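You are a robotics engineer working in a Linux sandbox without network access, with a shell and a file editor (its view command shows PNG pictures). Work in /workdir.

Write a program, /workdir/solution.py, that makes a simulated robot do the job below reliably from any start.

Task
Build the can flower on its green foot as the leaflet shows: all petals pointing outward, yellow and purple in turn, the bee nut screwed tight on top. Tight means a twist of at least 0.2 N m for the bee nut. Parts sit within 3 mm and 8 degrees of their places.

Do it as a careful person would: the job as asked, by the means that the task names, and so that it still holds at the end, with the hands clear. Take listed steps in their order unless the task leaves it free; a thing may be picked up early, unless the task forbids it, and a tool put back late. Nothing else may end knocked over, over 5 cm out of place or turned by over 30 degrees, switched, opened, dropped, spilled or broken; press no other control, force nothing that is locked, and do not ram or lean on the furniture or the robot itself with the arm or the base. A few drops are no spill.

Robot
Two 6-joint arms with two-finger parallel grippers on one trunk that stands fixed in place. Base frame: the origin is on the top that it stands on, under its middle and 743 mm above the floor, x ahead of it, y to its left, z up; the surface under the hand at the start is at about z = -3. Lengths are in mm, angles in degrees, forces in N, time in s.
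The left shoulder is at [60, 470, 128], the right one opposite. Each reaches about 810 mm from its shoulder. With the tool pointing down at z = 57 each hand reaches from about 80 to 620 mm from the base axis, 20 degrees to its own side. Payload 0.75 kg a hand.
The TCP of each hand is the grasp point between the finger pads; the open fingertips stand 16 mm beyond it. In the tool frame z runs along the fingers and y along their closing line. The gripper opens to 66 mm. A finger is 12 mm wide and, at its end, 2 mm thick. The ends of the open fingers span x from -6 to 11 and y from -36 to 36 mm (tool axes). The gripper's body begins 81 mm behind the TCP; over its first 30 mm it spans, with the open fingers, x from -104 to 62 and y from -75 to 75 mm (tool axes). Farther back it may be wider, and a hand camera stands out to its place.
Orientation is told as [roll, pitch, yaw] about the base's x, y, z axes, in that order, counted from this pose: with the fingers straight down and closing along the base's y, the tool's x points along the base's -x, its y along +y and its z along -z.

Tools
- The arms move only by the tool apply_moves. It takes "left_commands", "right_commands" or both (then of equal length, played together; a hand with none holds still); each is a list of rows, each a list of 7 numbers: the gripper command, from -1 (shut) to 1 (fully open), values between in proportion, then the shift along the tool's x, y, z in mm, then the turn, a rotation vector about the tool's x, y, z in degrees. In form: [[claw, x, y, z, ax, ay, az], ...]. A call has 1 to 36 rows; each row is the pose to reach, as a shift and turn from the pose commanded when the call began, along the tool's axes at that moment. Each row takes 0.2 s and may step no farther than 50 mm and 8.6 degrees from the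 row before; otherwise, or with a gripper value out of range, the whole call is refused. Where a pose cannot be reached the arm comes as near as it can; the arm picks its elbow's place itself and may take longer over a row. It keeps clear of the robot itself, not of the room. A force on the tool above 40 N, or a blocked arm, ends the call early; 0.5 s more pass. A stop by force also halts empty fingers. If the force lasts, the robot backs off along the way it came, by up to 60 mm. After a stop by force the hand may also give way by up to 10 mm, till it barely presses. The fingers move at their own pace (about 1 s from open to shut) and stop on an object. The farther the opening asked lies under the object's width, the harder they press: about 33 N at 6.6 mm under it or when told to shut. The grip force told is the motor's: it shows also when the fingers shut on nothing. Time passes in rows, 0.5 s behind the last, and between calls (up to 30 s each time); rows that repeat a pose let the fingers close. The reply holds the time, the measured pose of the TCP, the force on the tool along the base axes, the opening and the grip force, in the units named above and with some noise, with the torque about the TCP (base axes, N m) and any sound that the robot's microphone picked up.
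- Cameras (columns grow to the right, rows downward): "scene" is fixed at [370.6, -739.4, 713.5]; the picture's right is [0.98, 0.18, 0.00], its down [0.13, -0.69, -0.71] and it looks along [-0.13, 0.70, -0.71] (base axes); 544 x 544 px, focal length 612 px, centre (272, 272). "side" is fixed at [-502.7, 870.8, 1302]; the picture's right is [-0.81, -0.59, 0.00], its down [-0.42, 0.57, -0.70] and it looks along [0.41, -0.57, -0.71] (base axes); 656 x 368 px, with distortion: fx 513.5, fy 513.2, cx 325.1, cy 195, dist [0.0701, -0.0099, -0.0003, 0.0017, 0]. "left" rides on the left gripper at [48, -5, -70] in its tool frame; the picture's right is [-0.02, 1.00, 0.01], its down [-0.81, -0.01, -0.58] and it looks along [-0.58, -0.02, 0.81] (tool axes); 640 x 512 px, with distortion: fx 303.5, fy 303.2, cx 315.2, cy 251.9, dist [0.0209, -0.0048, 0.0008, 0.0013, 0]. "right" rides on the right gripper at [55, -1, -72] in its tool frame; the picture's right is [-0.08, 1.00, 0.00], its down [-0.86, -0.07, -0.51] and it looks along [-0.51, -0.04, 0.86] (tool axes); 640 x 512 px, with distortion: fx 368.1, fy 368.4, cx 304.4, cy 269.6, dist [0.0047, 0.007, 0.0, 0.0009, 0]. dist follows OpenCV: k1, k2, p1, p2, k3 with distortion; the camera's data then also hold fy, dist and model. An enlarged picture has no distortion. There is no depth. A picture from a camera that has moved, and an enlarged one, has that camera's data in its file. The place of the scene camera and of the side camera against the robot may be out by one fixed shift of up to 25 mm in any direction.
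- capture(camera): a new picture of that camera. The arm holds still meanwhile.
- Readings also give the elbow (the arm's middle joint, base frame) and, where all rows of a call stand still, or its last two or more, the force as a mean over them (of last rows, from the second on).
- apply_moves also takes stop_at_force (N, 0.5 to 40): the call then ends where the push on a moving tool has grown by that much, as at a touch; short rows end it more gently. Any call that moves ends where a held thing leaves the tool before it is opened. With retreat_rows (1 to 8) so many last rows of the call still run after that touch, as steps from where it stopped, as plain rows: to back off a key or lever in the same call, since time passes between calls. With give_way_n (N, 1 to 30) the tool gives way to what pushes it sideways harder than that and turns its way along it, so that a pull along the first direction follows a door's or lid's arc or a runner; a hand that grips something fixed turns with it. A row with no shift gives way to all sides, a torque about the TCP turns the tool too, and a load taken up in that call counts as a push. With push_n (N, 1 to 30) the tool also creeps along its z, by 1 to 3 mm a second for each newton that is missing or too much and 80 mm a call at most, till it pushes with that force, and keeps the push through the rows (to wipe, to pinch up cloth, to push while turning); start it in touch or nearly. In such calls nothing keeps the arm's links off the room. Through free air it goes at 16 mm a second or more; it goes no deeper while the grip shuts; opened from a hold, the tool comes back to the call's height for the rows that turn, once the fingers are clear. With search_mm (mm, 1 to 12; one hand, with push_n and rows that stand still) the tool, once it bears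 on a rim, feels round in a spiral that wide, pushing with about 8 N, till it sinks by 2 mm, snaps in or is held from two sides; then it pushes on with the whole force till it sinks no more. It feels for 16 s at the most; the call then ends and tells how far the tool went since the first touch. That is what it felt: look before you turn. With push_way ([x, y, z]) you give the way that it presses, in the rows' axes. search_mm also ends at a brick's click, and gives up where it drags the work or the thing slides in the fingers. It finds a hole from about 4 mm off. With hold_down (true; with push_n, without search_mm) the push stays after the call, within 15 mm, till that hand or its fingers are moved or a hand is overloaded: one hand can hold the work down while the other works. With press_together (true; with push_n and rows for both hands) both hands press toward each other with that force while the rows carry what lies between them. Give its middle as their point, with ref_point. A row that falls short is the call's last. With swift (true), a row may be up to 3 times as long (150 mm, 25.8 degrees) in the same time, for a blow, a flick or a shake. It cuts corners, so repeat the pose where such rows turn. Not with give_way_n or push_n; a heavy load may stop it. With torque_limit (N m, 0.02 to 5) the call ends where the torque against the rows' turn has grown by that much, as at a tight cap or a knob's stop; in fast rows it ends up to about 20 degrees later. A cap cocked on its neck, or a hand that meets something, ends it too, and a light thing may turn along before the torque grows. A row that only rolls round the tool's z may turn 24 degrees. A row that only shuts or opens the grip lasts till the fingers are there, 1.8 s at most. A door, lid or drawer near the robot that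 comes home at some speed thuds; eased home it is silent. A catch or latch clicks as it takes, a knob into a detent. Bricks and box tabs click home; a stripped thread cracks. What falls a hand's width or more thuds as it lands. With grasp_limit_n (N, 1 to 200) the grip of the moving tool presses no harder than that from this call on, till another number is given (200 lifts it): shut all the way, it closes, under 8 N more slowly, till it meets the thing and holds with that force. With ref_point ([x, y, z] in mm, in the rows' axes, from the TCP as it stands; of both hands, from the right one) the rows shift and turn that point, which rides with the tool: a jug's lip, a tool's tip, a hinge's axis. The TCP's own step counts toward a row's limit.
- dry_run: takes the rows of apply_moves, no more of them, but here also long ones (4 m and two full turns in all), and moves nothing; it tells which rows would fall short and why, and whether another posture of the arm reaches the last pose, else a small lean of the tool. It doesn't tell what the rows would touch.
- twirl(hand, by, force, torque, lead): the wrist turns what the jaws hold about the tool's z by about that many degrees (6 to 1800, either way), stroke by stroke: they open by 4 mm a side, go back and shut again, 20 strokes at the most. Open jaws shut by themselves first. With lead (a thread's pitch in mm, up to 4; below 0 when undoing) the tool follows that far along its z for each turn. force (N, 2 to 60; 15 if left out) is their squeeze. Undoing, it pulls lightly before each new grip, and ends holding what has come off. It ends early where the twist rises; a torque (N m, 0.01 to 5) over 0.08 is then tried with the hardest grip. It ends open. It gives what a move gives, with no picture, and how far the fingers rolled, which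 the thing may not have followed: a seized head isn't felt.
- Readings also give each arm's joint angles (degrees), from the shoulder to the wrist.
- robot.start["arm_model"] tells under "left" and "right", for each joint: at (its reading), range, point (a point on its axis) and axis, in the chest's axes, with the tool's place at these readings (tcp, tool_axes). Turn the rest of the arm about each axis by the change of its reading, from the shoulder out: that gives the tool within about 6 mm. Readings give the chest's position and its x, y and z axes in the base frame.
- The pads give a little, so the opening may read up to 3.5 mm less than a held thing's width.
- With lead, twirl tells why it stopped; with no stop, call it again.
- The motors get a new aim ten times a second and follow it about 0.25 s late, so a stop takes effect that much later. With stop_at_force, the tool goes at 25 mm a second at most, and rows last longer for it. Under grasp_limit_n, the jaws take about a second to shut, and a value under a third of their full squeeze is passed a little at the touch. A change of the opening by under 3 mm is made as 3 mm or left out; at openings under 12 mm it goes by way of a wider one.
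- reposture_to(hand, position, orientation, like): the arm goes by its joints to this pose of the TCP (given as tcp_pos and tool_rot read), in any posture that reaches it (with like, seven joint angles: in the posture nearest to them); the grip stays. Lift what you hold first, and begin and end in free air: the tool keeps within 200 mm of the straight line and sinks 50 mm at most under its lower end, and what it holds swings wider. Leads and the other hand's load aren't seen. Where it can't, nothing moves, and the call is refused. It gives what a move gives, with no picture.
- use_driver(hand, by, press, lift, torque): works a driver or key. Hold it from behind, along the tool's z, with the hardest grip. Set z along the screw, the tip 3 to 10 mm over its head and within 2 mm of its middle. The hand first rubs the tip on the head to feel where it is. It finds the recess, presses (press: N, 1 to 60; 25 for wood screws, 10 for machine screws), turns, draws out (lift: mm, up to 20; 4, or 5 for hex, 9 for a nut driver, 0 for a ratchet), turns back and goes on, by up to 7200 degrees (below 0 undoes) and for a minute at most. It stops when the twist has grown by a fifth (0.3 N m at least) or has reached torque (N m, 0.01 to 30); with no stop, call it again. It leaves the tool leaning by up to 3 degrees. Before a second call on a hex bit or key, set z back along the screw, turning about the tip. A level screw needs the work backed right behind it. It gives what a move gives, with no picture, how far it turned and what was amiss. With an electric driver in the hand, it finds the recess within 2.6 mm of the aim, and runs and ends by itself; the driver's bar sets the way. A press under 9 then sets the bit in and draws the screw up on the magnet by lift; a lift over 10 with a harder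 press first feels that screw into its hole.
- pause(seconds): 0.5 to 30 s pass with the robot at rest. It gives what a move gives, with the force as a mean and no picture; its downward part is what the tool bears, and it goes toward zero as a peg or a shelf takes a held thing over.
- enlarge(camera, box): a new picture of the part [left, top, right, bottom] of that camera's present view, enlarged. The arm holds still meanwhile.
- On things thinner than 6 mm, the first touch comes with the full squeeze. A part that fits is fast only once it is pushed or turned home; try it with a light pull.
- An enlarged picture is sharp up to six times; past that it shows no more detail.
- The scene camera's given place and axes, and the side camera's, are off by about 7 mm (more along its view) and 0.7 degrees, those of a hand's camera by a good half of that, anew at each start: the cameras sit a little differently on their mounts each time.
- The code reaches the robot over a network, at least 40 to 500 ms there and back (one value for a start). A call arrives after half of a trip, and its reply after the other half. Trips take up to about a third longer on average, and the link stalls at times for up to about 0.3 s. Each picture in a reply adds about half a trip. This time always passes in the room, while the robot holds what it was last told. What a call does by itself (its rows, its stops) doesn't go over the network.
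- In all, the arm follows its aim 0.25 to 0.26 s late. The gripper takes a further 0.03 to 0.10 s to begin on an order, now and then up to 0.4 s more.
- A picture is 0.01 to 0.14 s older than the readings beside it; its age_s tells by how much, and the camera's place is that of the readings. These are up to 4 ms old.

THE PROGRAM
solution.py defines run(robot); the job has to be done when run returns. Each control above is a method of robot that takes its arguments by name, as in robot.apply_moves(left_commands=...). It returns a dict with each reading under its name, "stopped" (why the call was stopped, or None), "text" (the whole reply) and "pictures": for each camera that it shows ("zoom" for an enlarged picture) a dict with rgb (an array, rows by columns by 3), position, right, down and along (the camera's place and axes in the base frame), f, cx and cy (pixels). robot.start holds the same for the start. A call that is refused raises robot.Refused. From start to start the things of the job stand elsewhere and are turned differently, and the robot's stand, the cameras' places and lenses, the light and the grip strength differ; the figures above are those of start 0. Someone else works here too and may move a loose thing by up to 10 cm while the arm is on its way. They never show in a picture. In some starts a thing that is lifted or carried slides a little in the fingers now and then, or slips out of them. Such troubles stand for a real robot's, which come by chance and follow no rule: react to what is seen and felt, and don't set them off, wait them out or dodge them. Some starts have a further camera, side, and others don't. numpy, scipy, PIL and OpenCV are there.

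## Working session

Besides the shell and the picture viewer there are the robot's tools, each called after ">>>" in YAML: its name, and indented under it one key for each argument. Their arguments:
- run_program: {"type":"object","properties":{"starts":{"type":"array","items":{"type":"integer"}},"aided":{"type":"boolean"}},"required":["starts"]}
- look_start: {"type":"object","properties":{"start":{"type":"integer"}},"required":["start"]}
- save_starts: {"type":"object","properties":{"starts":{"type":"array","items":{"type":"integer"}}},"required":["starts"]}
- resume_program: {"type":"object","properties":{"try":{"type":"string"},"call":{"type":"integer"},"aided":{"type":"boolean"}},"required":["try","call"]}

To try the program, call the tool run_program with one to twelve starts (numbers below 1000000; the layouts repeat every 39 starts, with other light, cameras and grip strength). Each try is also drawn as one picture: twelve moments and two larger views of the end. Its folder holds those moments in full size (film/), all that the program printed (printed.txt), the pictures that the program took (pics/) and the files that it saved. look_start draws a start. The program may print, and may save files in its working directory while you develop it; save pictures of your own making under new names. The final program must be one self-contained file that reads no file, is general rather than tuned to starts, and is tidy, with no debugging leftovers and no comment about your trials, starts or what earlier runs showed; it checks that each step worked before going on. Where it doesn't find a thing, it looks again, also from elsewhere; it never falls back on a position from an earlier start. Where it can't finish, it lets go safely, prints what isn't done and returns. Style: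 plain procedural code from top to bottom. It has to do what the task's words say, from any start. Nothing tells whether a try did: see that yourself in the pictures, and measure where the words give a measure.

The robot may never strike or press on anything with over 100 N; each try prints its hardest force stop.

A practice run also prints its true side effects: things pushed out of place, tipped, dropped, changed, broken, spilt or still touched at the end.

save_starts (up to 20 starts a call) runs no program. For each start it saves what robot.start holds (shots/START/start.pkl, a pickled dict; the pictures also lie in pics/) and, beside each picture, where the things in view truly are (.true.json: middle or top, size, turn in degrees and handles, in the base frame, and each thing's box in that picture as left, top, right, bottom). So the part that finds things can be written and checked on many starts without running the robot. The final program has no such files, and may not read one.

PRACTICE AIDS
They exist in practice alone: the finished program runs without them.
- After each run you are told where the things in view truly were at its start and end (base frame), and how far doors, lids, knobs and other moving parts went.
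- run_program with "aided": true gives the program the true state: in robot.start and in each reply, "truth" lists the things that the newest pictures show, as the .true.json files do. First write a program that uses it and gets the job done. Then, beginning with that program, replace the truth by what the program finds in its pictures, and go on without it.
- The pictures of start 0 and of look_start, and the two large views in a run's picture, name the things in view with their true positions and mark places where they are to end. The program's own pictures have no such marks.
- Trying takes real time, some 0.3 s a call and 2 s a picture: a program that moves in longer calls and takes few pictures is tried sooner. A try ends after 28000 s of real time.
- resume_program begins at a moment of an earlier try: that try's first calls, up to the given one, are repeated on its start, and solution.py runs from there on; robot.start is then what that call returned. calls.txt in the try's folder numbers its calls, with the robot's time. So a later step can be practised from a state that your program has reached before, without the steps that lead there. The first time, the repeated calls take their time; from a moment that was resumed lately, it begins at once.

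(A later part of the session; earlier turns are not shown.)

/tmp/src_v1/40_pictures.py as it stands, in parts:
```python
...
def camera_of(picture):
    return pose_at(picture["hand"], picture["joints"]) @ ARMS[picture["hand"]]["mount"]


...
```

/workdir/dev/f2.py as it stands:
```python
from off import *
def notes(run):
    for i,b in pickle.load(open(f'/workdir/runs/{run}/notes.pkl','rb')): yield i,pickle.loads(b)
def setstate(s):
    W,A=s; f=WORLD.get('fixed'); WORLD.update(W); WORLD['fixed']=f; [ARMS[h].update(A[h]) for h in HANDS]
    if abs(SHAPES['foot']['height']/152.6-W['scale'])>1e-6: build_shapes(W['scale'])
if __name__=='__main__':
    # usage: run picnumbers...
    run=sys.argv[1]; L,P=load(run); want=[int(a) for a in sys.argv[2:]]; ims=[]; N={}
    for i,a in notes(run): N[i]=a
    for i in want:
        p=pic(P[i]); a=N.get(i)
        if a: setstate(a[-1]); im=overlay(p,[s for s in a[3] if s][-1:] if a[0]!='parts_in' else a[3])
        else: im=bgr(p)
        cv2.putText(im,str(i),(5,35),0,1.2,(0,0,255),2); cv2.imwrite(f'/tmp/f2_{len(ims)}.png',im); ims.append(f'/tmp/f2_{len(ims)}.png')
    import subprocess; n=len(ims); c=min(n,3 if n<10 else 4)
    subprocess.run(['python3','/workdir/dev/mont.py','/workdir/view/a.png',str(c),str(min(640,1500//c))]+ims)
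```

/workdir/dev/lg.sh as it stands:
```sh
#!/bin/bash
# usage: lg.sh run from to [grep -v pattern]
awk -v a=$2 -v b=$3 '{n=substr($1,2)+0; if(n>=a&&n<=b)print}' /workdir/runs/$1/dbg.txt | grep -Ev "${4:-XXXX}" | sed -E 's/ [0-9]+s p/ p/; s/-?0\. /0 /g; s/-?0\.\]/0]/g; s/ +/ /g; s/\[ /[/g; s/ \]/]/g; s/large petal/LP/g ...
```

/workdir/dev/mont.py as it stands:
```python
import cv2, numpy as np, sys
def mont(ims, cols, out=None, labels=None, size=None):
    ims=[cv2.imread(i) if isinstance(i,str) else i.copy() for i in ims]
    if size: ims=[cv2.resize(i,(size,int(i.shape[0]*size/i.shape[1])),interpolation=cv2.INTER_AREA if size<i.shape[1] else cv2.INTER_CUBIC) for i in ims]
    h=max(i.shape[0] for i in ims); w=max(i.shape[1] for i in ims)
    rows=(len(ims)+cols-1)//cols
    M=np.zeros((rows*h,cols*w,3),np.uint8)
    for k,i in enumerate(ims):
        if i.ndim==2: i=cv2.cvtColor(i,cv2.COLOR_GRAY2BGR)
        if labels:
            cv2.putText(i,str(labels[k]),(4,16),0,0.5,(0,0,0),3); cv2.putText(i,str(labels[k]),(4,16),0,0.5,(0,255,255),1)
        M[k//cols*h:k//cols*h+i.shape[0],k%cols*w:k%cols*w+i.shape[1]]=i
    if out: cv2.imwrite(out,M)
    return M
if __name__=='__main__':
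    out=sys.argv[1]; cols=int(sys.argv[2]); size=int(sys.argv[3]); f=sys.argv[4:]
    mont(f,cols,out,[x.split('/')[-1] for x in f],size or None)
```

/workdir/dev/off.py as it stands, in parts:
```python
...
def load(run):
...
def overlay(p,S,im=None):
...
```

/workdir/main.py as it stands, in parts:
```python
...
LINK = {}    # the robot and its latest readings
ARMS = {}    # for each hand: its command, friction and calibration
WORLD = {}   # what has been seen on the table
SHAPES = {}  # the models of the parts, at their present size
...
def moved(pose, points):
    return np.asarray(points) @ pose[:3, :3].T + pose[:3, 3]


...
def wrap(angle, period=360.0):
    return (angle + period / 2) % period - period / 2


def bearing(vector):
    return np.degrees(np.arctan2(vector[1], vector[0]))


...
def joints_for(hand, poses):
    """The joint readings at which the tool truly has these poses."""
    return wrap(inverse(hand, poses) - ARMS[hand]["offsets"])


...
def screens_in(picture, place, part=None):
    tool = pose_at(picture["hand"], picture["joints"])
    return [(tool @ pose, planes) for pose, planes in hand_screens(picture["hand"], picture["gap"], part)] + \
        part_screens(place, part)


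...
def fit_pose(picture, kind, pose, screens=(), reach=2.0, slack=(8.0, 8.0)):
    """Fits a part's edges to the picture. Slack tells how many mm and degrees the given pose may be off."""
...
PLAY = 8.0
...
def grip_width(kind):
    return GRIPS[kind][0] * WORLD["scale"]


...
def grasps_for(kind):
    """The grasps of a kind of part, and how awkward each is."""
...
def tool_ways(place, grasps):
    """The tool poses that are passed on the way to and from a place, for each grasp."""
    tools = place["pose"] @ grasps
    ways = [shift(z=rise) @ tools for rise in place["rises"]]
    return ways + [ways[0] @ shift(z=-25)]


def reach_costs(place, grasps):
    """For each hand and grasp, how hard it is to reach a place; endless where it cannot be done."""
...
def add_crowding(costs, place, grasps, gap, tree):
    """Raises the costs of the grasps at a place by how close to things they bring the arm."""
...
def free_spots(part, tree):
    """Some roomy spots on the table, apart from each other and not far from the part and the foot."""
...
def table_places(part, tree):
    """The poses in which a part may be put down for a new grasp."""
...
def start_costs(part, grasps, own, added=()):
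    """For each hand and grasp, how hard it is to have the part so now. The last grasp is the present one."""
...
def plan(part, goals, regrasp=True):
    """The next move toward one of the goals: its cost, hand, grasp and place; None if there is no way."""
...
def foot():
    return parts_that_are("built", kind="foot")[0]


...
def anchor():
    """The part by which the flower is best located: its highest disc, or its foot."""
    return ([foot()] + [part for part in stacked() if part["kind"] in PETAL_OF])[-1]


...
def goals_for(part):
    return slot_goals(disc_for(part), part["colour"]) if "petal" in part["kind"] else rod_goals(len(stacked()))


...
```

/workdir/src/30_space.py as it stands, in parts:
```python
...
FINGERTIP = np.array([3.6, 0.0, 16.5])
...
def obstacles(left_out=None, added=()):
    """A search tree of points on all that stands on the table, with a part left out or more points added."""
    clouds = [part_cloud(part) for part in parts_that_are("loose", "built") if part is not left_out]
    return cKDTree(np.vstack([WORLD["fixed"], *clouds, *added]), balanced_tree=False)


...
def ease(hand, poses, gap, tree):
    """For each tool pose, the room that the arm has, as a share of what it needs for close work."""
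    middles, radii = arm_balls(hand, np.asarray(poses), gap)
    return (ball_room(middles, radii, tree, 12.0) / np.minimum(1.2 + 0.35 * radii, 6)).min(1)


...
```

```bash
cd /workdir && export OMP_NUM_THREADS=1 && cat src/30_space.py && cat > dev/i1.py <<'E'
from f2 import *
run=sys.argv[1]; L,P=load(run); N=dict(notes(run))
W,A=pickle.load(open(sorted(glob.glob(f'/workdir/runs/{run}/state_*.pkl'))[0],'rb')); WORLD.update(W)
def at_pic(i):
    c=WORLD['clutter']; setstate(N[i][-1]); WORLD['clutter']=c
    for n,k,d,c in L:
        if 'left_tcp_pos' in d: LINK['last']=d
        if d.get('npic')==i+1: break
    return N[i]
def desc(m):
    if not m: return 'NONE'
    g=m['grasp']; return '%.1f %s az %.0f lean %.0f steps %d'%(m['cost'],m['hand'][0],wrap(bearing(g[:3,1])-90),np.degrees(np.arctan2(g[2,0],-g[2,2])),m['steps'])
if __name__=='__main__':
  for i in map(int,sys.argv[2:]):
    a=at_pic(i); part=WORLD['parts'][a[2]]; hand=a[1]; ARMS[hand]['load']=part
    print(moved(part['grasp'],FINGERTIP), part['grasp'][:3,2], part['pose'][:3,3], foot()['pose'][:3,3])
    tree=obstacles(part); g=part['grasp'][None]
    for pl in goals_for(part):
        print(pl['slot'],reach_costs(pl,g).ravel(),[ (joints_for(hand,t[0]).round(), ease(hand,t,grip_width(part['kind'])+PLAY,tree).round(2)) for t in tool_ways(pl,g)])
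    t=time.time(); print(desc(plan(part,goals_for(part))),time.time()-t, np.array(free_spots(part,tree)))
E
python3 dev/i1.py 036_start29 298 316
```

```text
# ---------------------------------------------------------------- free space

FINGERTIP = np.array([3.6, 0.0, 16.5])
PARKED = np.array([-8.0, -28.0, 104.0, 0.0, 95.0, 0.0])


def finger_section(back):
    """Half the width, the inner face's setback and the thickness of a finger, this far behind its tip."""
    return min(5.1 + 0.35 * back, 29), 0.07 * back, min(2 + 0.42 * back, 24)


def hand_balls(hand, gap):
    """Balls (x, y, z, radius) that fill the hand, in its tool frame."""
    balls = []
    for back, side in itertools.product((1.2, 4, 7.5, 12.5, 19.5, 28.5, 40, 56, 76), (-1, 1)):
        half, setback, thickness = finger_section(back)
        for x in np.linspace(-1, 1, 3) * (half - thickness / 2):
            balls.append([FINGERTIP[0] + x, side * (gap / 2 + setback + thickness / 2), FINGERTIP[2] - back,
                          thickness / 2 + 0.03 * back])
    balls += [[x, y, -93, 21] for x in (-16, 12) for y in np.linspace(-62, 62, 6)]
    balls += [[*ARMS[hand]["mount"][:3, 3] - [0, 0, 9], 19], [35, 0, -102, 22], [-90, 0, -117, 44], [-52, 0, -120, 30]]
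    return np.array(balls + [[-8, 0, z, 42] for z in (-128, -165, -200)])


def load_balls(kind, grasp):
    """Balls on a part that is held with this grasp, in the tool frame."""
    skin = SHAPES[kind]["skin"][:, :3]
    _, sparse = np.unique(np.round(skin / 9), axis=0, return_index=True)
    return np.c_[moved(inv(grasp), skin[sparse]), np.full(len(sparse), 5.0)]


def arm_balls(hand, poses, gap, extra=None):
    """The middles (pose, ball, 3) and the radii of the balls that fill the hand and the forearm."""
    balls = hand_balls(hand, gap) if extra is None else np.vstack([hand_balls(hand, gap), extra])
    middles = np.einsum("kij,nj->kni", poses[:, :3, :3], balls[:, :3]) + poses[:, None, :3, 3]
    joints = inverse(hand, poses) * ARMS[hand]["signs"]
    elbow = Rotation.from_euler("ZY", joints[:, :2], degrees=True).apply(UPPER_ARM) + ARMS[hand]["shoulder"]
    wrist = poses[:, :3, 3] - HAND_LENGTH * poses[:, :3, 2]
    forearm = wrist[:, None] + np.linspace(0.2, 1, 5)[:, None] * (elbow - wrist)[:, None]
    return np.hstack([middles, forearm]), np.r_[balls[:, 3], np.full(5, 42.0)]


def robot_cloud():
    """Points on the robot's post and on the bases of its arms."""
    rings = [circle(55 if z < 95 else 28, z, 32) for z in range(5, 600, 12)]
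    for hand in HANDS:
        under = ARMS[hand]["shoulder"] * [1, 1, 0]
        rings += [circle(80 if z < 90 else 62, z, 44) + under for z in range(5, 175, 12)]
    return np.vstack(rings)


def part_cloud(part):
    return moved(part["pose"], SHAPES[part["kind"]]["skin"][:, :3])


def parts_that_are(*states, kind=None):
    return [part for part in WORLD["parts"] if part["state"] in states and kind in (None, part["kind"])]


def obstacles(left_out=None, added=()):
    """A search tree of points on all that stands on the table, with a part left out or more points added."""
    clouds = [part_cloud(part) for part in parts_that_are("loose", "built") if part is not left_out]
    return cKDTree(np.vstack([WORLD["fixed"], *clouds, *added]), balanced_tree=False)


def ball_room(middles, radii, tree, far):
    """How far each ball is from the table and the obstacles, counted no farther than far."""
    room = np.minimum(middles[..., 2] - WORLD["table"] - radii, far)
    for group in (radii < 8, (radii >= 8) & (radii < 25), radii >= 25):
        distances = tree.query(middles[:, group], distance_upper_bound=radii[group].max() + far)[0]
        room[:, group] = np.minimum(room[:, group], distances - radii[group])
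    return room


def clearances(hand, poses, tree):
    """For each tool pose, the least distance from the arm and its load to the table and the obstacles."""
    load = ARMS[hand]["load"]
    extra = load_balls(load["kind"], load["grasp"]) if load else None
    return ball_room(*arm_balls(hand, np.asarray(poses), coming_gap(hand), extra), tree, 24.0).min(1)


def ease(hand, poses, gap, tree):
    """For each tool pose, the room that the arm has, as a share of what it needs for close work."""
    middles, radii = arm_balls(hand, np.asarray(poses), gap)
    return (ball_room(middles, radii, tree, 12.0) / np.minimum(1.2 + 0.35 * radii, 6)).min(1)


def route_room(hand, stops, tree):
    """How much more room a route has than it needs; it needs less near its ends."""
    path = [stops[0]]
    for a, b in zip(stops, stops[1:]):
        path += list(np.linspace(a, b, 2 + int(np.abs((b - a) * [1, 1, 1, 0.5, 0.5, 0.3]).max() / 1.8))[1:])
    poses = np.array([pose_at(hand, joints) for joints in path])
    room = clearances(hand, poses, tree)
    needs = [min(room[end], 8) - 3 + 0.15 * norm(poses[:, :3, 3] - poses[end, :3, 3], axis=1) for end in (0, -1)]
    return (room - np.minimum(np.minimum(*needs), 18)).min()


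def raised(joints, rise, fold=0):
    return np.clip(joints + [0, -rise - fold, fold, 0, 0, 0], LOWEST, HIGHEST) if rise or fold else joints


def travel(hand, goal, rest=2):
    """Swings the arm to these joint readings, over or round what is in the way."""
    if goal is not PARKED and np.abs(read_joints(other(hand)) - PARKED)[:3].max() > 8:
        travel(other(hand), PARKED, rest=0)
    start, tree = read_joints(hand), obstacles()
    routes = [[start, goal]] + [[start, raised((start + goal) / 2, rise), goal] for rise in (4, 9, 15)]
    backed = [[joints_for(hand, pose_at(hand, end) @ shift(z=-back)) for end in (start, goal)] for back in (35, 80)]
    routes += [[start, first, raised((first + last) / 2, rise), last, goal] for first, last in backed for rise in (0, 9)
               if joint_room(np.array([first, last])).min() > 0 and np.abs([first - start, last - goal]).max() < 40]
    rises = sorted(itertools.product((0, 6, 13, 22), (0, 6, 13, 22), (0, 25)), key=sum)[1:]
    routes += [[start, raised(start, up, fold), raised(goal, down, fold), goal] for up, down, fold in rises]
    routes += [[start, raised(start, up), raised(start, 24, 25), raised(goal, 24, 25), raised(goal, down), goal]
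               for up, down in itertools.product((8, 20), repeat=2)]
    route = next((route for route in routes if route_room(hand, route, tree) >= 0), None)
    if route is None:
        route = max(routes, key=lambda route: route_room(hand, route, tree))
        if route_room(hand, route, tree) < -8:
            raise Setback("there is no free way")
    path = [joints for a, b in zip(route, route[1:]) if a is not b for joints in swing_path(hand, a, b)]
    follow(hand, path, rest, swift=True)

Traceback (most recent call last):
  File "/workdir/dev/i1.py", line 15, in <module>
    a=at_pic(i); part=WORLD['parts'][a[2]]; hand=a[1]; ARMS[hand]['load']=part
  File "/workdir/dev/i1.py", line 5, in at_pic
    c=WORLD['clutter']; setstate(N[i][-1]); WORLD['clutter']=c
      ~~~~~^^^^^^^^^^^
KeyError: 'clutter'
```

```bash
cd /workdir && export OMP_NUM_THREADS=1 && sed -i "s/c=WORLD\['clutter'\]; setstate(N\[i\]\[-1\]); WORLD\['clutter'\]=c/setstate(N[i][-1])/" dev/i1.py && python3 dev/i1.py 036_start29 298 316
```

```text
[-2.75 -1.45  2.68] [-0.37 -0.24 -0.9 ] [179.45 239.97   4.52] [374.23 -46.32  -5.61]
1 [ inf 1.44] [(array([ 67.,  64.,  11., -24., 126., -57.]), array([0.47])), (array([ 67.,  63.,  11., -24., 127., -58.]), array([2.])), (array([ 68.,  63.,  11., -24., 128., -57.]), array([2.]))]
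4 [0.31  inf] [(array([ 48.,  45.,  44.,  22.,  84., 110.]), array([0.55])), (array([ 48.,  46.,  40.,  21.,  87., 112.]), array([2.])), (array([ 47.,  44.,  42.,  22.,  87., 111.]), array([2.]))]
NONE 3.194342851638794 [[290.  80.]
 [190. 220.]
 [190.  60.]
 [390. 100.]
 [110. 140.]
 [230. -80.]
 [110. 300.]]
[-0.3  -0.18  7.64] [-0.2  -0.56 -0.81] [239.6   28.65   1.39] [374.23 -46.32  -5.61]
1 [inf  0.] [(array([ 63.,  66.,  11., -12., 141., -18.]), array([0.53])), (array([ 63.,  65.,  11., -12., 143., -19.]), array([2.])), (array([ 64.,  65.,  11., -12., 143., -18.]), array([2.]))]
4 [ 0. inf] [(array([ 51.,  27.,  78.,  18.,  46., 144.]), array([0.21])), (array([ 51.,  27.,  76.,  17.,  49., 145.]), array([2.])), (array([ 51.,  24.,  80.,  18.,  48., 144.]), array([2.]))]
NONE 2.9972450733184814 [[ 250.   20.]
 [ 230.  -80.]
 [ 330.  100.]
 [ 150.   60.]
 [ 290. -180.]
 [ 450.  100.]
 [ 130. -100.]]
```

```bash
cd /workdir && export OMP_NUM_THREADS=1 && cat > /tmp/t.py <<'E'
import sys; sys.path.insert(0,'/workdir/dev')
from i1 import *
a=at_pic(298); part=WORLD['parts'][a[2]]; hand=a[1]; ARMS[hand]['load']=part
tree=obstacles(part); g=part['grasp'][None]
pls=table_places(part,tree); print(len(pls),{k:v[2].round(2) for k,v in SHAPES['small petal']['rests'].items()})
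G,own=grasps_for('small petal')
for pl in pls[:12:2]:
    c=reach_costs(pl,g); c0=c.copy(); add_crowding(c,pl,g,20,tree); C=reach_costs(pl,G); add_crowding(C,pl,G,20,tree); print(c0.ravel(),c.ravel(),np.isfinite(C).sum(1))
for pl in goals_for(part):
    C=reach_costs(pl,G); add_crowding(C,pl,G,20,tree); print(np.isfinite(C).sum(1))
print(part['state'], start_costs(part,G,own).min())
E
python3 /tmp/t.py 036_start29; sed -n 95,140p src/20_shapes.py
```

```text
84 {'upright': array([-0.44,  0.  ,  0.9 ,  9.27]), 'on its tab': array([0.  , 0.  , 1.  , 9.05]), 'over': array([ 0.03,  0.  , -1.  ,  9.5 ]), 'left side': array([ 0.29, -0.96,  0.  ,  5.47]), 'right side': array([0.29, 0.96, 0.  , 5.47])}
[ 0. inf] [inf inf] [120  31]
[ 0. inf] [inf inf] [176  29]
[0.46  inf] [inf inf] [171  34]
[0. 0.] [inf inf] [171  89]
[inf inf] [inf inf] [122  54]
[ inf 0.97] [inf inf] [109  40]
[ 32 136]
[30 32]
held 0.0
    knob = turned_piece([(0, 0), (5.55, 0), (5.88, 0.4), (5.88, 9.5), (5.55, 10), (0, 10)], sharp=(4,))
    root = shift(4, 0, 1.5) @ turn("y", -14)
    leaf = shift(6.8, 0, 1.65) @ turn("y", -10.1)
    hub = turned_piece([(10.5, 10), (10, 10), (10, 21), (9, 22), (4.45, 22), (3.45, 20.95), (3.45, 20)], (3, 4, 5))
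    figure = turned_piece([(0, 12.5), (10, 14), (11.5, 18), (11.5, 26), (0, 27)], painted=False)
    return {
        "foot": [turned_piece([(49, 0), (49.75, 0.55), (49.75, 10.8), (49.15, 11.9), (11, 18.4), (0, 18.4)]),
                 turned_piece([(3.5, 18.4), (2.92, 18.4), (2.92, 151), (1.9, 152.6), (0, 152.6)], painted=False)],
        "bead": [bead_piece(9, 22, (8.1, 0.9, 3), (8.1, 0.9, 3))],
        "spacer": [bead_piece(10, 14, (9.4, 0.6, 2), (9.4, 0.6, 2))],
        "dome": [bead_piece(14, 12, (13.2, 0, 0.8), (12, 0.95, 3.4))],
        "leaves": [dict(bead_piece(7.95, 12, (7.6, 0.3, 0.9), (7.6, 0.3, 0.9)), painted=False),
                   blade_piece(leaf, 54, LEAF_BLADE), blade_piece(turn("z", 180) @ leaf, 54, LEAF_BLADE)],
        "large disc": [plate_piece(42), hub],
        "small disc": [plate_piece(36), hub],
        "large petal": [knob, tab_piece(), blade_piece(root, 60, LARGE_BLADE)],
        "small petal": [knob, tab_piece(), blade_piece(root, 42, SMALL_BLADE)],
        "bee": [turned_piece([(3, 0), (12.3, 0), (12.85, 1), (12.85, 10.9), (12.55, 12), (0, 12)], sharp=(4,)),
                dict(figure, edges=np.zeros((0, 13)))]}


def planes_of(corners):
    return np.unique(ConvexHull(corners).equations.round(4), axis=0)


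def build_shapes(scale):
    WORLD["scale"] = scale
    for kind, pieces in design().items():
        corners = [piece["corners"] * scale for piece in pieces]
        hull = np.vstack(corners)
        shape = dict(corners=corners, planes=[planes_of(points) for points in corners], height=hull[:, 2].max(),
                     middle=(hull.min(0) + hull.max(0)) / 2, hull=hull[ConvexHull(hull).vertices])
        shape["radius"] = norm(hull - shape["middle"], axis=1).max()
        for name in ("edges", "skin"):
            shape[name] = np.vstack([piece[name] for piece in pieces])
            shape[name][:, :3] *= scale
            shape[name + " piece"] = np.repeat(range(len(pieces)), [len(piece[name]) for piece in pieces])
        shape["painted"] = np.array([piece["painted"] for piece in pieces])[shape["skin piece"]]
        shape["period"] = 360 if "petal" in kind else 60 if "disc" in kind else 180 if kind == "leaves" else 0
        shape["rests"] = {name: shift(z=-moved(pose, hull)[:, 2].min()) @ pose for name, pose in leanings(kind).items()}
        SHAPES[kind] = shape


def leanings(kind):
    """The ways in which a part can lie on the table."""
    upright, over = np.eye(4), turn("x", 180)
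```

```bash
cd /workdir && export OMP_NUM_THREADS=1 && dev/lg.sh 036_start0 212 246; echo ...; dev/lg.sh 036_start0 510 650 | cut -c1-110 | head -90
```

```text
[212 p156] in_hand T [0.78/0.75] gap 14.3 [0 -0.2 -0.3] [-0.5 -0.1 0.1]
[212 p156] MOVE leaves green held [411. -20 -6.] tilt 0 0.0 r az -0 lean -8 steps 1 
[214 p157] look_at foot T [0.98/0.90] [-2.9 0.9 0] [0 0 0]
[216 p158] in_hand T [0.75/0.74, 0.74/0.74] gap 14.3 [0 0 0.1] [0.2 0 0]
[222 p158] settle 0.5 5 [2.2 -0.1 -0.6] [-0.1 -0.2 -1.9]
[223 p158] dip push 9.6 [0.1 0.4 4.8]
[224 p158] dip push 6.3 [0.1 0.3 6.3]
[225 p158] STEP-SETBACK the leaves did not go in
[225 p158] MOVE leaves green held [411. -20 -6.] tilt 0 0.0 r az -0 lean -8 steps 1 
[227 p159] look_at foot T [0.88/0.90] [0.2 -0.1 0] [0 0 0]
[229 p160] in_hand T [0.78/0.74] gap 14.3 [-0.1 0 -0.3] [0.3 0 0]
[232 p160] settle 0.5 2 [-0.1 0.6 -0.4] [0.3 0 0.4]
[233 p160] dip push 11.9 [0.3 0.4 4.8]
[234 p160] dip push 6.3 [0.4 0.4 6.3]
[235 p160] STEP-SETBACK the leaves did not go in
[235 p160] MOVE leaves green held [411. -20 -6.] tilt 0 0.0 r az -0 lean -8 steps 1 
[237 p161] look_at foot T [0.91/0.90] [0 -1. 0] [0 0 0]
[239 p162] in_hand T [0.72/0.74, 0.73/0.74] gap 14.3 [0.1 0 0] [0.3 0.4 -0.2]
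[245 p162] settle 0.5 5 [0.7 -0.4 -0.2] [-0.4 -0.4 0.5]
[246 p162] dip push 12.0 [-0.7 0.1 3.9]
...
[511 p274] settle 1.5 0 [-1.3 0 -1.6] 
[512 p274] settle 0.8 0 [-0.5 -0.2 -0.8] 
[513 p274] dip 3.2 [0.4 0.2 0.4]
[516 p275] in_hand T [0.91/0.75] gap 10.2 [-0.3 -0.3 -0.3] [-0.3 -0.1 0.1]
[516 p275] MOVE LP purple held [456. -201. 3.] tilt 22 0.6 r az 165 lean -0 steps 1 4
[518 p276] look_at large disc T [0.91/0.64] [-0.2 -0.4 -1.1] [0 0.2 -1.3]
[520 p277] in_hand T [0.95/0.75] gap 10.2 [0 0.1 -0.1] [-0.2 -0.1 -0.1]
[528 p277] settle 0.5 7 [-1.3 -0.4 -0.8] [-0.2 -0.1 -0.5]
[529 p277] dip push 11.0 [-0.3 -0.1 3.4]
[530 p277] dip push 4.9 [-0.4 0.2 4.]
[531 p277] STEP-SETBACK the LP did not go in
[531 p277] MOVE LP purple held [456. -201. 3.] tilt 22 2.9 r az 165 lean -0 steps 1 4
[533 p278] look_at large disc T [0.93/0.63] [-0.2 -0.2 0.1] [0.1 -0.1 0]
[535 p279] in_hand T [0.95/0.75] gap 10.2 [0 0 0] [0.1 0 0]
[538 p279] settle 0.5 2 [1.3 -0.2 -1.9] [-0.1 0.2 -1.]
[539 p279] dip push 10.5 [-0.2 0.6 3.3]
[540 p279] dip push 4.8 [-0.5 0.4 3.2]
[541 p279] STEP-SETBACK the LP did not go in
[541 p279] MOVE LP purple held [456. -201. 3.] tilt 22 5.4 r az 165 lean -0 steps 1 4
[543 p280] look_at large disc T [0.89/0.66] [0.1 0 0.3] [-0.1 0 1.4]
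[545 p281] in_hand T [0.93/0.75] gap 10.2 [0 0 0] [0 0 0]
[547 p281] settle 0.5 1 [-2. 0.4 3.8] [0 -0.5 -0.9]
[548 p281] dip push 10.6 [0.1 0 1.9]
[549 p281] dip push 3.4 [0 0.5 3.4]
[550 p281] STEP-SETBACK the LP did not go in
[550 p281] MOVE LP purple held [456. -201. 3.] tilt 22 7.9 r az 165 lean -0 steps 1 4
[552 p282] look_at large disc T [0.90/0.66] [0.1 0.1 -0.2] [0.1 0 0.3]
[554 p283] in_hand T [0.95/0.75] gap 10.2 [0 0 0] [0 0 0]
[558 p283] settle 0.5 3 [-1.7 -1.2 -8.4] [0.1 0.4 -0.4]
[559 p283] dip push 11.1 [0 0.7 3.2]
[560 p283] dip push 4.7 [-0.1 0.9 4.5]
[561 p283] STEP-SETBACK the LP did not go in
[563 p284] in_hand T [0.98/0.75] gap 10.2 [0 0 0] [0.2 0.1 0]
[564 p284] settle 3.0 0 [1.7 0.3 -0.5] 
[565 p284] dip push 5.5 [1.9 0.1 -0.4]
[567 p284] SET_ASIDE right None calls 6
[567 p284] MOVE LP purple loose [305. -100 4.] tilt 22 0.2 r az 0 lean -8 steps 1 4
[569 p285] look_at LP T [0.83/1.00] [0.3 -0.4 -0.6] [0 0.3 0]
[571 p285] settle 1.5 0 [0.3 -1.1 0.5] 
[572 p285] settle 0.8 0 [0.4 -0.1 -0.3] 
[573 p285] dip 3.7 [-0.4 -0.9 -1.4]
[574 p285] dip -1.4 [-0.2 -0.8 0.4]
[577 p286] in_hand T [0.85/0.38] gap 10.2 [0.2 -0.1 -0.3] [-1.7 0.2 -1.1]
[577 p286] MOVE LP purple held [306. -100 3.] tilt 23 0.0 r az -1 lean -8 steps 1 4
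[579 p287] look_at large disc T [0.79/0.67] [0 -0.4 0.5] [0 -0.2 2.1]
[581 p288] in_hand T [None, 0.60/0.25] gap 10.2 [-0.1 0 0.4] [0.5 0.7 -0.1]
[586 p288] settle 0.5 4 [0.3 -1. -1.3] [-0.2 0.1 -1.1]
[587 p288] dip push 10.4 [0.1 0.9 2.5]
[588 p288] dip push 4.0 [0.1 0.9 3.8]
[589 p288] STEP-SETBACK the LP did not go in
[589 p288] MOVE LP purple held [306. -100 3.] tilt 23 2.5 r az -1 lean -9 steps 1 4
[591 p289] look_at large disc T [0.79/0.66] [-0.3 -0.3 -0.3] [0 -0.3 -0.2]
[593 p290] in_hand T [None, 0.91/0.36] gap 10.2 [-0.2 0 0.3] [-2.2 -0.6 -15.6]
[593 p290] STEP-SETBACK the LP has slid in the fingers
[593 p290] MOVE LP purple held [306. -100 3.] tilt 23 7.2 r az -17 lean -8 steps 2 
[595 p291] in_hand T [0.87/0.48] gap 10.2 [0.5 -0.1 -0.8] [0.5 0.2 -0.1]
[596 p291] settle 3.0 0 [0.5 0.3 -1.3] 
[597 p291] dip push 4.7 [-0.3 1.2 -0.2]
[599 p291] MOVE LP purple loose [330 -125. 4.] tilt 22 0.2 l az 0 lean 8 steps 1 4
[602 p292] look_at LP T [0.80/1.00] [1.1 -1.1 -0.1] [0.2 0.3 -0.4]
[604 p292] settle 1.5 0 [-0.6 -0.4 -0.7] 
[606 p292] settle 0.8 1 [0.1 1.6 -0.5] [0.3 -0.1 0.6]
[607 p292] dip 4.6 [0.4 -0.3 1.2]
[608 p292] dip 1.2 [-0.5 1.2 -3.7]
[609 p292] dip -3.7 [0 0.6 0.2]
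[612 p293] in_hand T [0.89/0.40] gap 10.2 [-0.1 0.4 -0.2] [-1.1 -0.2 -0.6]
[612 p293] MOVE LP purple held [331. -126. 4.] tilt 23 0.0 l az -1 lean 8 steps 1 4
[614 p294] look_at large disc T [0.71/0.58, 0.71/0.59] [3. 0.4 -0.6] [-0.1 0.5 -0.2]
[616 p295] in_hand T [0.79/0.40] gap 10.2 [0.1 0 -0.2] [0.1 0.1 0]
[619 p295] settle 0.5 2 [1.1 0.1 0.3] [-0.1 0.3 -0.1]
[620 p295] dip push 11.4 [0.2 -0.6 2.7]
[621 p295] dip push 4.2 [0.2 -0.8 4.2]
[622 p295] STEP-SETBACK the LP did not go in
[622 p295] MOVE LP purple held [331. -126. 4.] tilt 23 2.5 l az -1 lean 8 steps 1 4
[624 p296] look_at large disc T [0.80/0.55] [0.1 -0.4 0.2] [0.1 -0.1 -0.4]
[626 p297] in_hand T [0.84/0.39] gap 10.2 [0 0 0] [0 0.1 0]
[628 p297] settle 0.5 1 [0.6 -0.2 -0.3] [-0.4 0.2 -0.3]
[629 p297] dip push 11.2 [-0.6 0.2 2.8]
[630 p297] dip push 4.3 [-0.5 0.1 4.1]
[631 p297] STEP-SETBACK the LP did not go in
[631 p297] MOVE LP purple held [331. -126. 4.] tilt 23 5.0 l az -1 lean 8 steps 1 4
[633 p298] look_at large disc T [0.78/0.56] [-0.1 0.1 0] [0 -0.1 0]
[635 p299] in_hand T [0.83/0.39] gap 10.2 [-0.1 0 0.1] [0.2 0 0]
[636 p299] settle 0.5 0 [-0.2 0.5 -1.4] 
[637 p299] dip push 10.1 [-0.2 -0.2 2.6]
[638 p299] dip push 4.1 [0.3 -0.6 3.9]
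[639 p299] STEP-SETBACK the LP did not go in
[639 p299] MOVE LP purple held [331. -126. 4.] tilt 23 7.5 l az -1 lean 8 steps 1 4
[641 p300] look_at large disc T [0.78/0.54] [0 -0.1 0.2] [0 0 -1.2]
[643 p301] in_hand T [0.85/0.39] gap 10.2 [0 0 0] [0 0 0]
```

```bash
cd /workdir && export OMP_NUM_THREADS=1 && python3 dev/f2.py 036_start0 276 277 289 296 297 158; grep -B1 -A3 "dip push" runs/036_start0/dbg.txt | grep -E "dip push" | awk '{printf "%s ", $1 $(NF)}' | head -c 1500
```

```text
[1942.4] [1951.6] [2234.8] [2246.3] [2334.8] [2346.3] [2463.9] [2471.5] [268-0.4] [2971.3] [4140.1] [4461.5] [4471.9] [471-0.7] [5001.5] [5010.9] [5293.4] [530] [5393.3] [5403.2] [5481.9] [5493.4] [5593.2] [5604.5] [565-0.4] [5872.5] [5883.8] [597-0.2] [6202.7] [6214.2] [6292.8] [6304.1] [6372.6] [6383.9] [6452.6] [6463.9] [651-0.4] 
```

View /workdir/view/a.png

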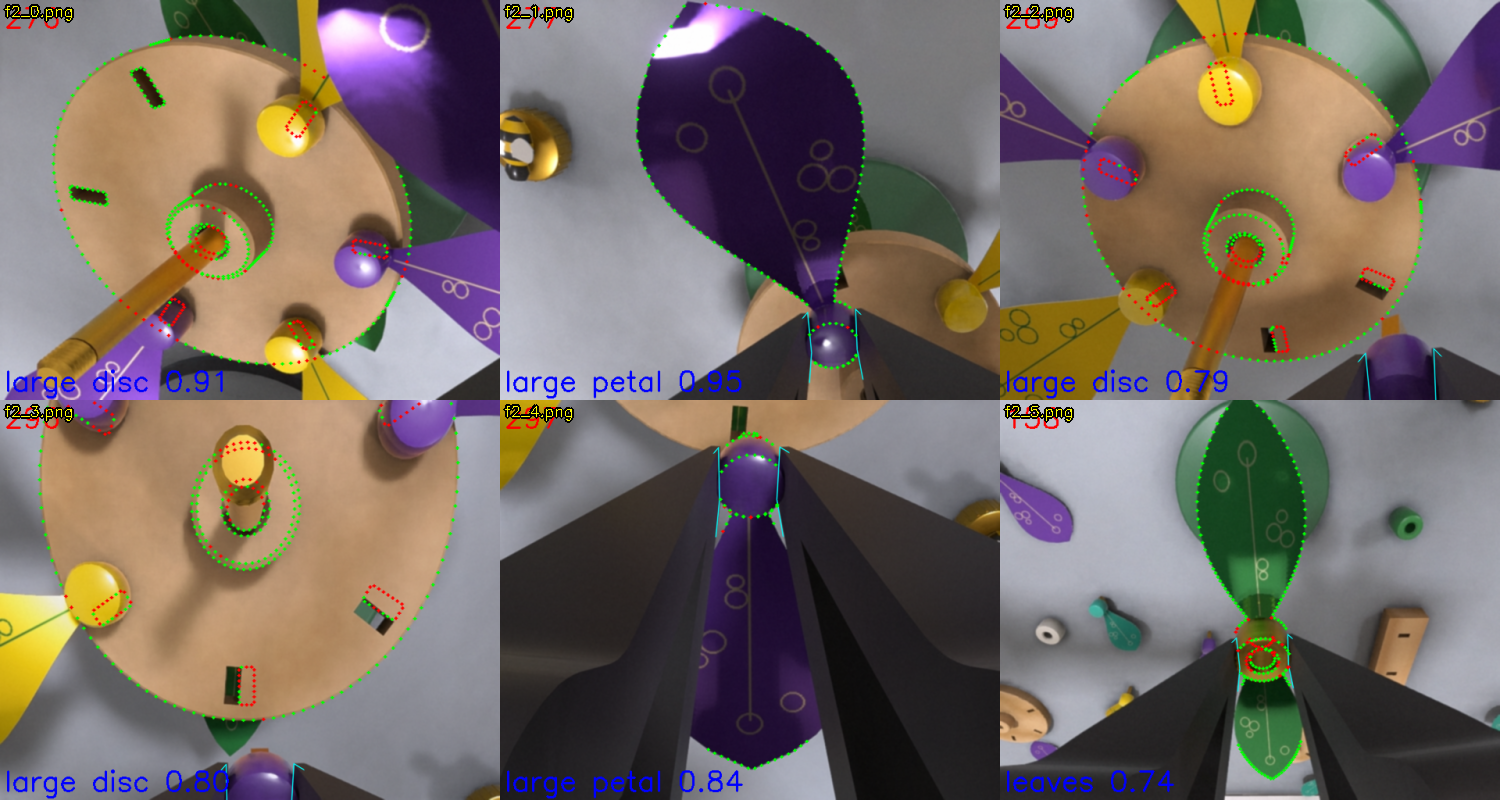

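```bash
cd /workdir && export OMP_NUM_THREADS=1 && cat src/40_pictures.py | head -90; sed -n 55,92p src/20_shapes.py; cat > dev/i2.py <<'E'
from i1 import *
import subprocess
ims=[]
for i in map(int,sys.argv[2:]):
    a=at_pic(i); part=WORLD['parts'][a[2]]; hand=a[1]; ARMS[hand]['load']=part; p=pic(P[i]); d=anchor()
    sc=screens_in(p,d['pose'][:3,3],d)
    s0=dict(kind=d['kind'],local=inv(camera_of(p))@d['pose'],score=0)
    s=fit_pose(p,d['kind'],d['pose'],sc,1.5,(1.0,0.3))
    print(i,'%.2f/%.2f'%(s['score'],s['shown']),(s['pose']-d['pose'])[:3,3].round(2))
    cv2.imwrite(f'/tmp/{i}.png',overlay(p,[s0])); ims.append(f'/tmp/{i}.png')
n=len(ims); c=min(n,3 if n<10 else 4)
subprocess.run(['python3','/workdir/dev/mont.py','/workdir/view/a.png',str(c),str(min(640,1500//c))]+ims)
E
python3 dev/i2.py 036_start0 277 279 281 283 158 160
```

```text
# ---------------------------------------------------------------- pictures

HUES = {"purple": (255, 315, 0.2), "teal": (148, 192, 0.25), "green": (85, 148, 0.25), "yellow": (46, 75, 0.3),
        "brass": (33, 52, 0.45), "wood": (26, 46, 0.25), "orange": (8, 31, 0.55)}


def take_picture(hand, box=None):
    taken = call("enlarge", camera=hand, box=box or [0, 0, *ARMS[hand]["lens"]["size"].tolist()])["pictures"]["zoom"]
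    return dict(lens_of(taken), hand=hand, joints=read_joints(hand), gap=finger_gap(hand),
                rgb=cv2.GaussianBlur(np.asarray(taken["rgb"], np.float32), (0, 0), 0.8))


def zoom_on(hand, points, margin):
    """An enlarged picture that shows these points with a margin round them."""
    lens, local = ARMS[hand]["lens"], moved(inv(tool_pose(hand) @ ARMS[hand]["mount"]), points)
    size, spots = lens["size"], pixels(lens, local)
    pad = margin * lens["focal"] / max(local[:, 2].mean(), 50)
    low, high = np.clip(spots.min(0) - pad, 0, size), np.clip(spots.max(0) + pad, 0, size)
    half = size / 2 * np.clip(((high - low) / size).max(), 1 / 6, 1)
    middle = np.clip((low + high) / 2, half, size - half)
    return take_picture(hand, np.round(np.r_[middle - half, middle + half]).astype(int).tolist())


def camera_of(picture):
    return pose_at(picture["hand"], picture["joints"]) @ ARMS[picture["hand"]]["mount"]


def pixels(picture, local):
    return local[..., :2] / np.maximum(local[..., 2:], 5.0) * picture["focal"] + picture["centre"]


def inside(picture, spots, border=3):
    return ((spots >= border) & (spots < picture["size"] - 1 - border)).all(-1)


def on_level(picture, spots, height):
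    """Where the rays of these pixels pass a height over the table."""
    camera = camera_of(picture)
    slopes = (np.atleast_2d(spots) - picture["centre"]) / picture["focal"]
    rays = np.c_[slopes, np.ones(len(slopes))] @ camera[:3, :3].T
    return camera[:3, 3] + rays * (WORLD["table"] + height - camera[2, 3]) / np.minimum(rays[:, 2:], -0.05)


def values_at(image, spots):
    columns, rows = np.clip(np.round(spots), 0, np.array(image.shape[1::-1]) - 1).astype(int).T
    return image[rows, columns]


def grown(mask, reach):
    brush = cv2.getStructuringElement(cv2.MORPH_ELLIPSE, (2 * int(reach) + 1,) * 2)
    return cv2.dilate(mask.astype(np.uint8), brush) > 0


def patches(mask, least):
    """The connected patches of a mask that have at least so many pixels, the largest first."""
    _, labels, stats, _ = cv2.connectedComponentsWithStats(mask.astype(np.uint8), connectivity=4)
    return [labels == i for i in 1 + np.argsort(-stats[1:, 4]) if stats[i, 4] >= least]


def outline_of(mask):
    return cv2.convexHull(cv2.findNonZero(mask.astype(np.uint8)))[:, 0].astype(float)


def finger_solids(gap):
    """The corners of convex solids that cover the fingers, in the tool frame."""
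    solids = []
    for side, backs in itertools.product((-1, 1), ((-0.4, 45), (45, 56, 68, 88))):
        corners = []
        for back in backs:
            half, setback, thickness = finger_section(back)
            half += 0.5 if back < 50 else 5
            corners += [[FINGERTIP[0] + x, side * (gap / 2 + setback + y), FINGERTIP[2] - back]
                        for x in (-half, half) for y in (-0.4, thickness + 0.5)]
        solids.append(np.array(corners))
    return solids


def covered(picture, solids):
    """The pixels that these convex solids cover."""
    mask, back = np.zeros(picture["rgb"].shape[:2], np.uint8), inv(camera_of(picture))
    for corners in solids:
        cv2.fillConvexPoly(mask, cv2.convexHull(np.round(pixels(picture, moved(back, corners))).astype(np.int32)), 1)
    return mask > 0


def finger_mask(picture):
    tool = pose_at(picture["hand"], picture["joints"])
    return covered(picture, [moved(tool, corners) for corners in finger_solids(picture["gap"])])


    edges = [edge_samples(between(a, b, 1.6), unit(b - a), pose[:3, 2], -pose[:3, 2], True)
             for a, b in zip(rim, rim[1:])]
    face = np.vstack([np.linspace(spot, spot * [1, -1, 1], int(spot[1] / 1.6) + 1) for spot in side])
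    skin = np.c_[moved(pose, face), np.tile(pose[:3, 2], (len(face), 1))]
    return dict(edges=np.vstack(edges), skin=skin, corners=np.vstack([rim, rim - 0.3 * pose[:3, 2]]), painted=True)


def tab_piece():
    quarters = np.array([[1, 1, 1], [-1, 1, 1], [-1, -1, 1], [1, -1, 1]])
    top, knee, tip = quarters * [4, 1.5, 0], quarters * [4, 1.5, -7.7], quarters * [2.8, 0.3, -9.7]
    walls, slopes = circle(1, 0, 4, 90), circle(0.86, -0.51, 4, 90)
    edges, skin = [], []
    for i in range(4):
        j = (i + 1) % 4
        for a, b, first, second in ((top[j], knee[j], walls[i], walls[j]), (knee[j], tip[j], slopes[i], slopes[j]),
                                    (knee[i], knee[j], walls[i], slopes[i]), (tip[i], tip[j], slopes[i], -UP)):
            edges.append(edge_samples(between(a, b, 1.1), unit(b - a), first, second, False))
        skin.append(np.c_[np.vstack([between(top[i], knee[i], 3), tip[i]]), np.tile(walls[i], (4, 1))])
    return dict(edges=np.vstack(edges), skin=np.vstack(skin), corners=np.vstack([top, knee, tip]), painted=False)


def plate_piece(radius):
    piece = turned_piece([(4.5, 0), (radius - 0.6, 0), (radius, 0.55), (radius, 9.4), (radius - 0.6, 10), (10, 10)])
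    for angle in range(0, 360, 60):
        slot = moved(turn("z", angle) @ shift(radius - 8, 0, 10),
                     [[-4.23, -1.73, 0], [4.23, -1.73, 0], [4.23, 1.73, 0], [-4.23, 1.73, 0]])
        sides = [edge_samples(between(a, b, 1.2), unit(b - a), UP, UP, True) for a, b in zip(slot, slot[[1, 2, 3, 0]])]
        piece["edges"] = np.vstack([piece["edges"], *sides])
    return piece


def bead_piece(radius, height, foot, crown):
    """A bored piece. Foot and crown give the rounding of an end: its ring's radius and depth, and its height."""
    profile = [(3.45, 2), (3.45, 1.05), (4.5, 0), (foot[0], foot[1]), (radius, foot[2]), (radius, height - crown[2]),
               (crown[0], height - crown[1]), (4.5, height), (3.45, height - 1.05), (3.45, height - 2)]
    return turned_piece(profile, sharp=(1, 2, 3, 6, 7, 8))


277 0.91/0.14 [-0.52 -0.17  0.15]
279 0.98/0.12 [-0.43 -0.51  0.  ]
281 0.97/0.15 [-0.44 -0.7  -0.3 ]
283 0.98/0.15 [-0.57 -0.43  0.02]
158 1.00/0.36 [-0.62 -1.3  -0.16]
160 1.00/0.39 [-0.75 -1.32  0.14]
```

View /workdir/view/a.png

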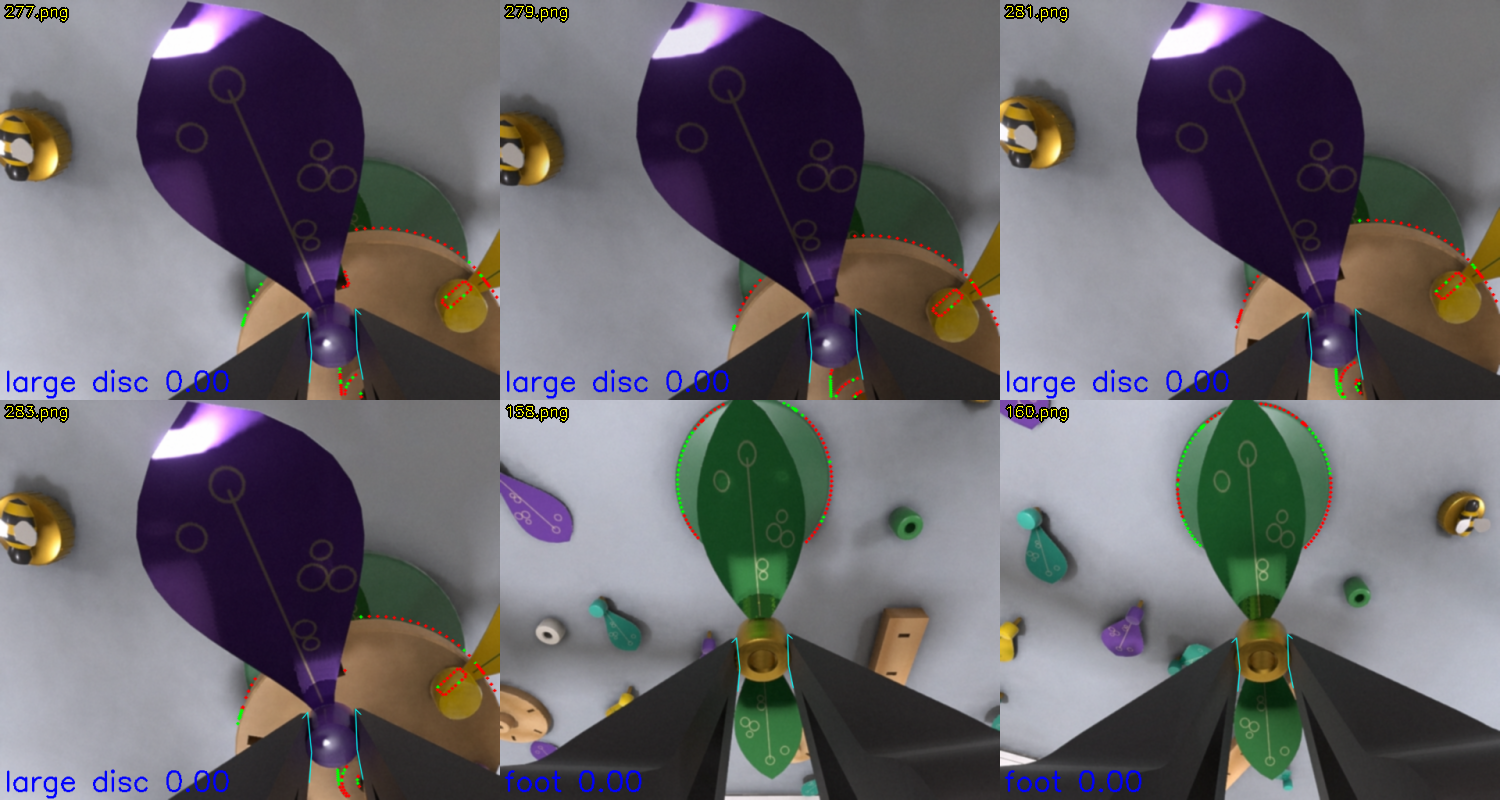

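```bash
cd /workdir && export OMP_NUM_THREADS=1 && cat > /tmp/t.py <<'E'
import sys; sys.path.insert(0,'/workdir/dev')
from i1 import *
out=[]
for i in sorted(N):
    a=N[i]
    if a[0]=='look_at' and a[-1][0]['parts'][a[2]]['kind']=='foot' and a[3] and a[3][0]:
        s=a[3][0]; out.append('%d%s top%s z%.1f'%(i,a[1][0],(s['pose'][:2,2]*148).round(1),s['pose'][2,3]-WORLD['table']))
    if a[0]=='in_hand' and i-1 in N and N[i-1][0]=='look_at' and N[i-1][-1][0]['parts'][N[i-1][2]]['state']=='built':
        at_pic(i); part=WORLD['parts'][a[2]]; hand=a[1]; ARMS[hand]['load']=part; p=pic(P[i]); d=anchor()
        s=fit_pose(p,d['kind'],d['pose'],screens_in(p,d['pose'][:3,3],d),1.5,(1.0,0.3))
        if s['score']>0: out.append('%d%s %.2f/%.2f %s'%(i,hand[0],s['score'],s['shown'],(s['pose']-d['pose'])[:3,3].round(1)))
print(' | '.join(out).replace('  ',' '))
E
for k in 0 22 29; do python3 /tmp/t.py 036_start$k; done
```

```text
152l top[0.5 0.1] z-0.2 | 153l 0.97/0.17 [-0.6 -0.1 0.9] | 157r top[1.2 0.1] z1.0 | 158r 1.00/0.36 [-0.6 -1.3 -0.2] | 159r top[0.8 0.2] z1.4 | 160r 1.00/0.39 [-0.8 -1.3 0.1] | 161r top[0.5 0.5] z0.5 | 162r 1.00/0.39 [-0.7 -0.2 0.4] | 166l top[-0.3 0.1] z-0.3 | 167l 0.97/0.18 [-0.2 -0.3 0. ] | 171r top[-0.5 -0.2] z-0.6 | 253l 0.90/0.18 [-0.4 0.6 -0.2] | 259r 0.92/0.09 [-0. -0.3 -0.3] | 265r 0.95/0.11 [-0.1 -0.4 -0.4] | 271r 0.84/0.18 [-0.5 -0.6 -0.3] | 277r 0.91/0.14 [-0.5 -0.2 0.2] | 279r 0.98/0.12 [-0.4 -0.5 0. ] | 281r 0.97/0.15 [-0.4 -0.7 -0.3] | 283r 0.98/0.15 [-0.6 -0.4 0. ] | 295l 0.69/0.08 [-0.2 -0.  0. ] | 297l 0.63/0.08 [-0.2 0.1 0.4] | 299l 0.61/0.08 [ 0.2 -0.2 1. ] | 301l 0.65/0.07 [-0.3 0.  0.3]
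150l top[-1. -0.] z-1.1 | 151l 0.90/0.13 [-1. -0.1 2. ] | 152l top[-0.9 -0.1] z-0.8 | 153l 1.00/0.12 [-0.6 -0.5 2.1] | 163l top[-0.8 0.1] z-1.0 | 164l 0.97/0.30 [ 0.4 -0.4 0.4] | 165l top[-1.6 0.1] z-0.6 | 166l 0.91/0.41 [ 0.2 -0.1 0.4] | 170l top[-1.2 0.2] z-1.1 | 171l 0.95/0.10 [-1.1 -0.1 2.8] | 175l top[-1.6 0. ] z-0.9 | 181r 0.98/0.18 [ 0.1 -0.1 0.4] | 191r 1.00/0.15 [-0.1 -0.1 -0. ] | 200l 0.96/0.14 [0.2 0.1 0. ] | 206l 0.94/0.22 [ 0.5 -0.2 0.3] | 223r 1.00/0.05 [-0.1 0.1 -0.1] | 249l 0.84/0.11 [0.3 0.2 0. ] | 254l 0.94/0.09 [ 0. -0.2 0.5] | 260l 0.93/0.11 [0.4 0.3 0.3] | 266l 0.94/0.09 [ 0. -0.2 -0.1] | 272l 0.97/0.10 [ 0. -0.2 0.1] | 278l 0.88/0.09 [-0.3 0.2 -0.4] | 284l 0.87/0.13 [ 0. -0.  0.4]
151l top[ 0.6 -0.2] z-0.2 | 152l top[-0.1 0.5] z-0.9 | 153l top[ 0.6 -0.2] z-0.3 | 154l top[-0.2 0.5] z-1.0 | 155l top[ 0.6 -0.3] z-0.4 | 156l top[-0.7 0.4] z-0.6 | 157l top[ 0.6 -0.3] z-0.4 | 158l top[-0.7 0.3] z-0.7 | 159l top[ 0.7 -0.2] z-0.4 | 160l top[ 0.4 -0.6] z-0.5 | 163r top[ 0.8 -0.2] z-0.4 | 164r 0.98/0.21 [ 0. -0.4 0.3] | 171r top[ 1.5 -0.4] z-0.1 | 172r 0.91/0.57 [-0.2 -0.5 -0.6] | 176l top[0.3 0.8] z0.8 | 204l top[-1.5 0.2] z-0.5 | 210r 1.00/0.10 [ 0. -0.2 -0.1] | 216r 0.91/0.11 [-0. -0. -0.1] | 222r 0.93/0.11 [-0.4 0. -0.1] | 228r 0.97/0.09 [-0. -0.2 -0.2] | 234r 0.93/0.07 [-0.2 -0.2 0.5] | 240r 0.91/0.08 [-0.1 0.3 0.5] | 271l 0.99/0.23 [-0. -0. -0.3] | 273l 0.92/0.20 [ 0.3 -0.2 0.2] | 275l 0.95/0.22 [ 0.3 0.1 -0. ] | 281r 0.97/0.09 [0.3 0.4 0.1] | 287r 0.94/0.09 [-0.2 -0.  0.1]
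```

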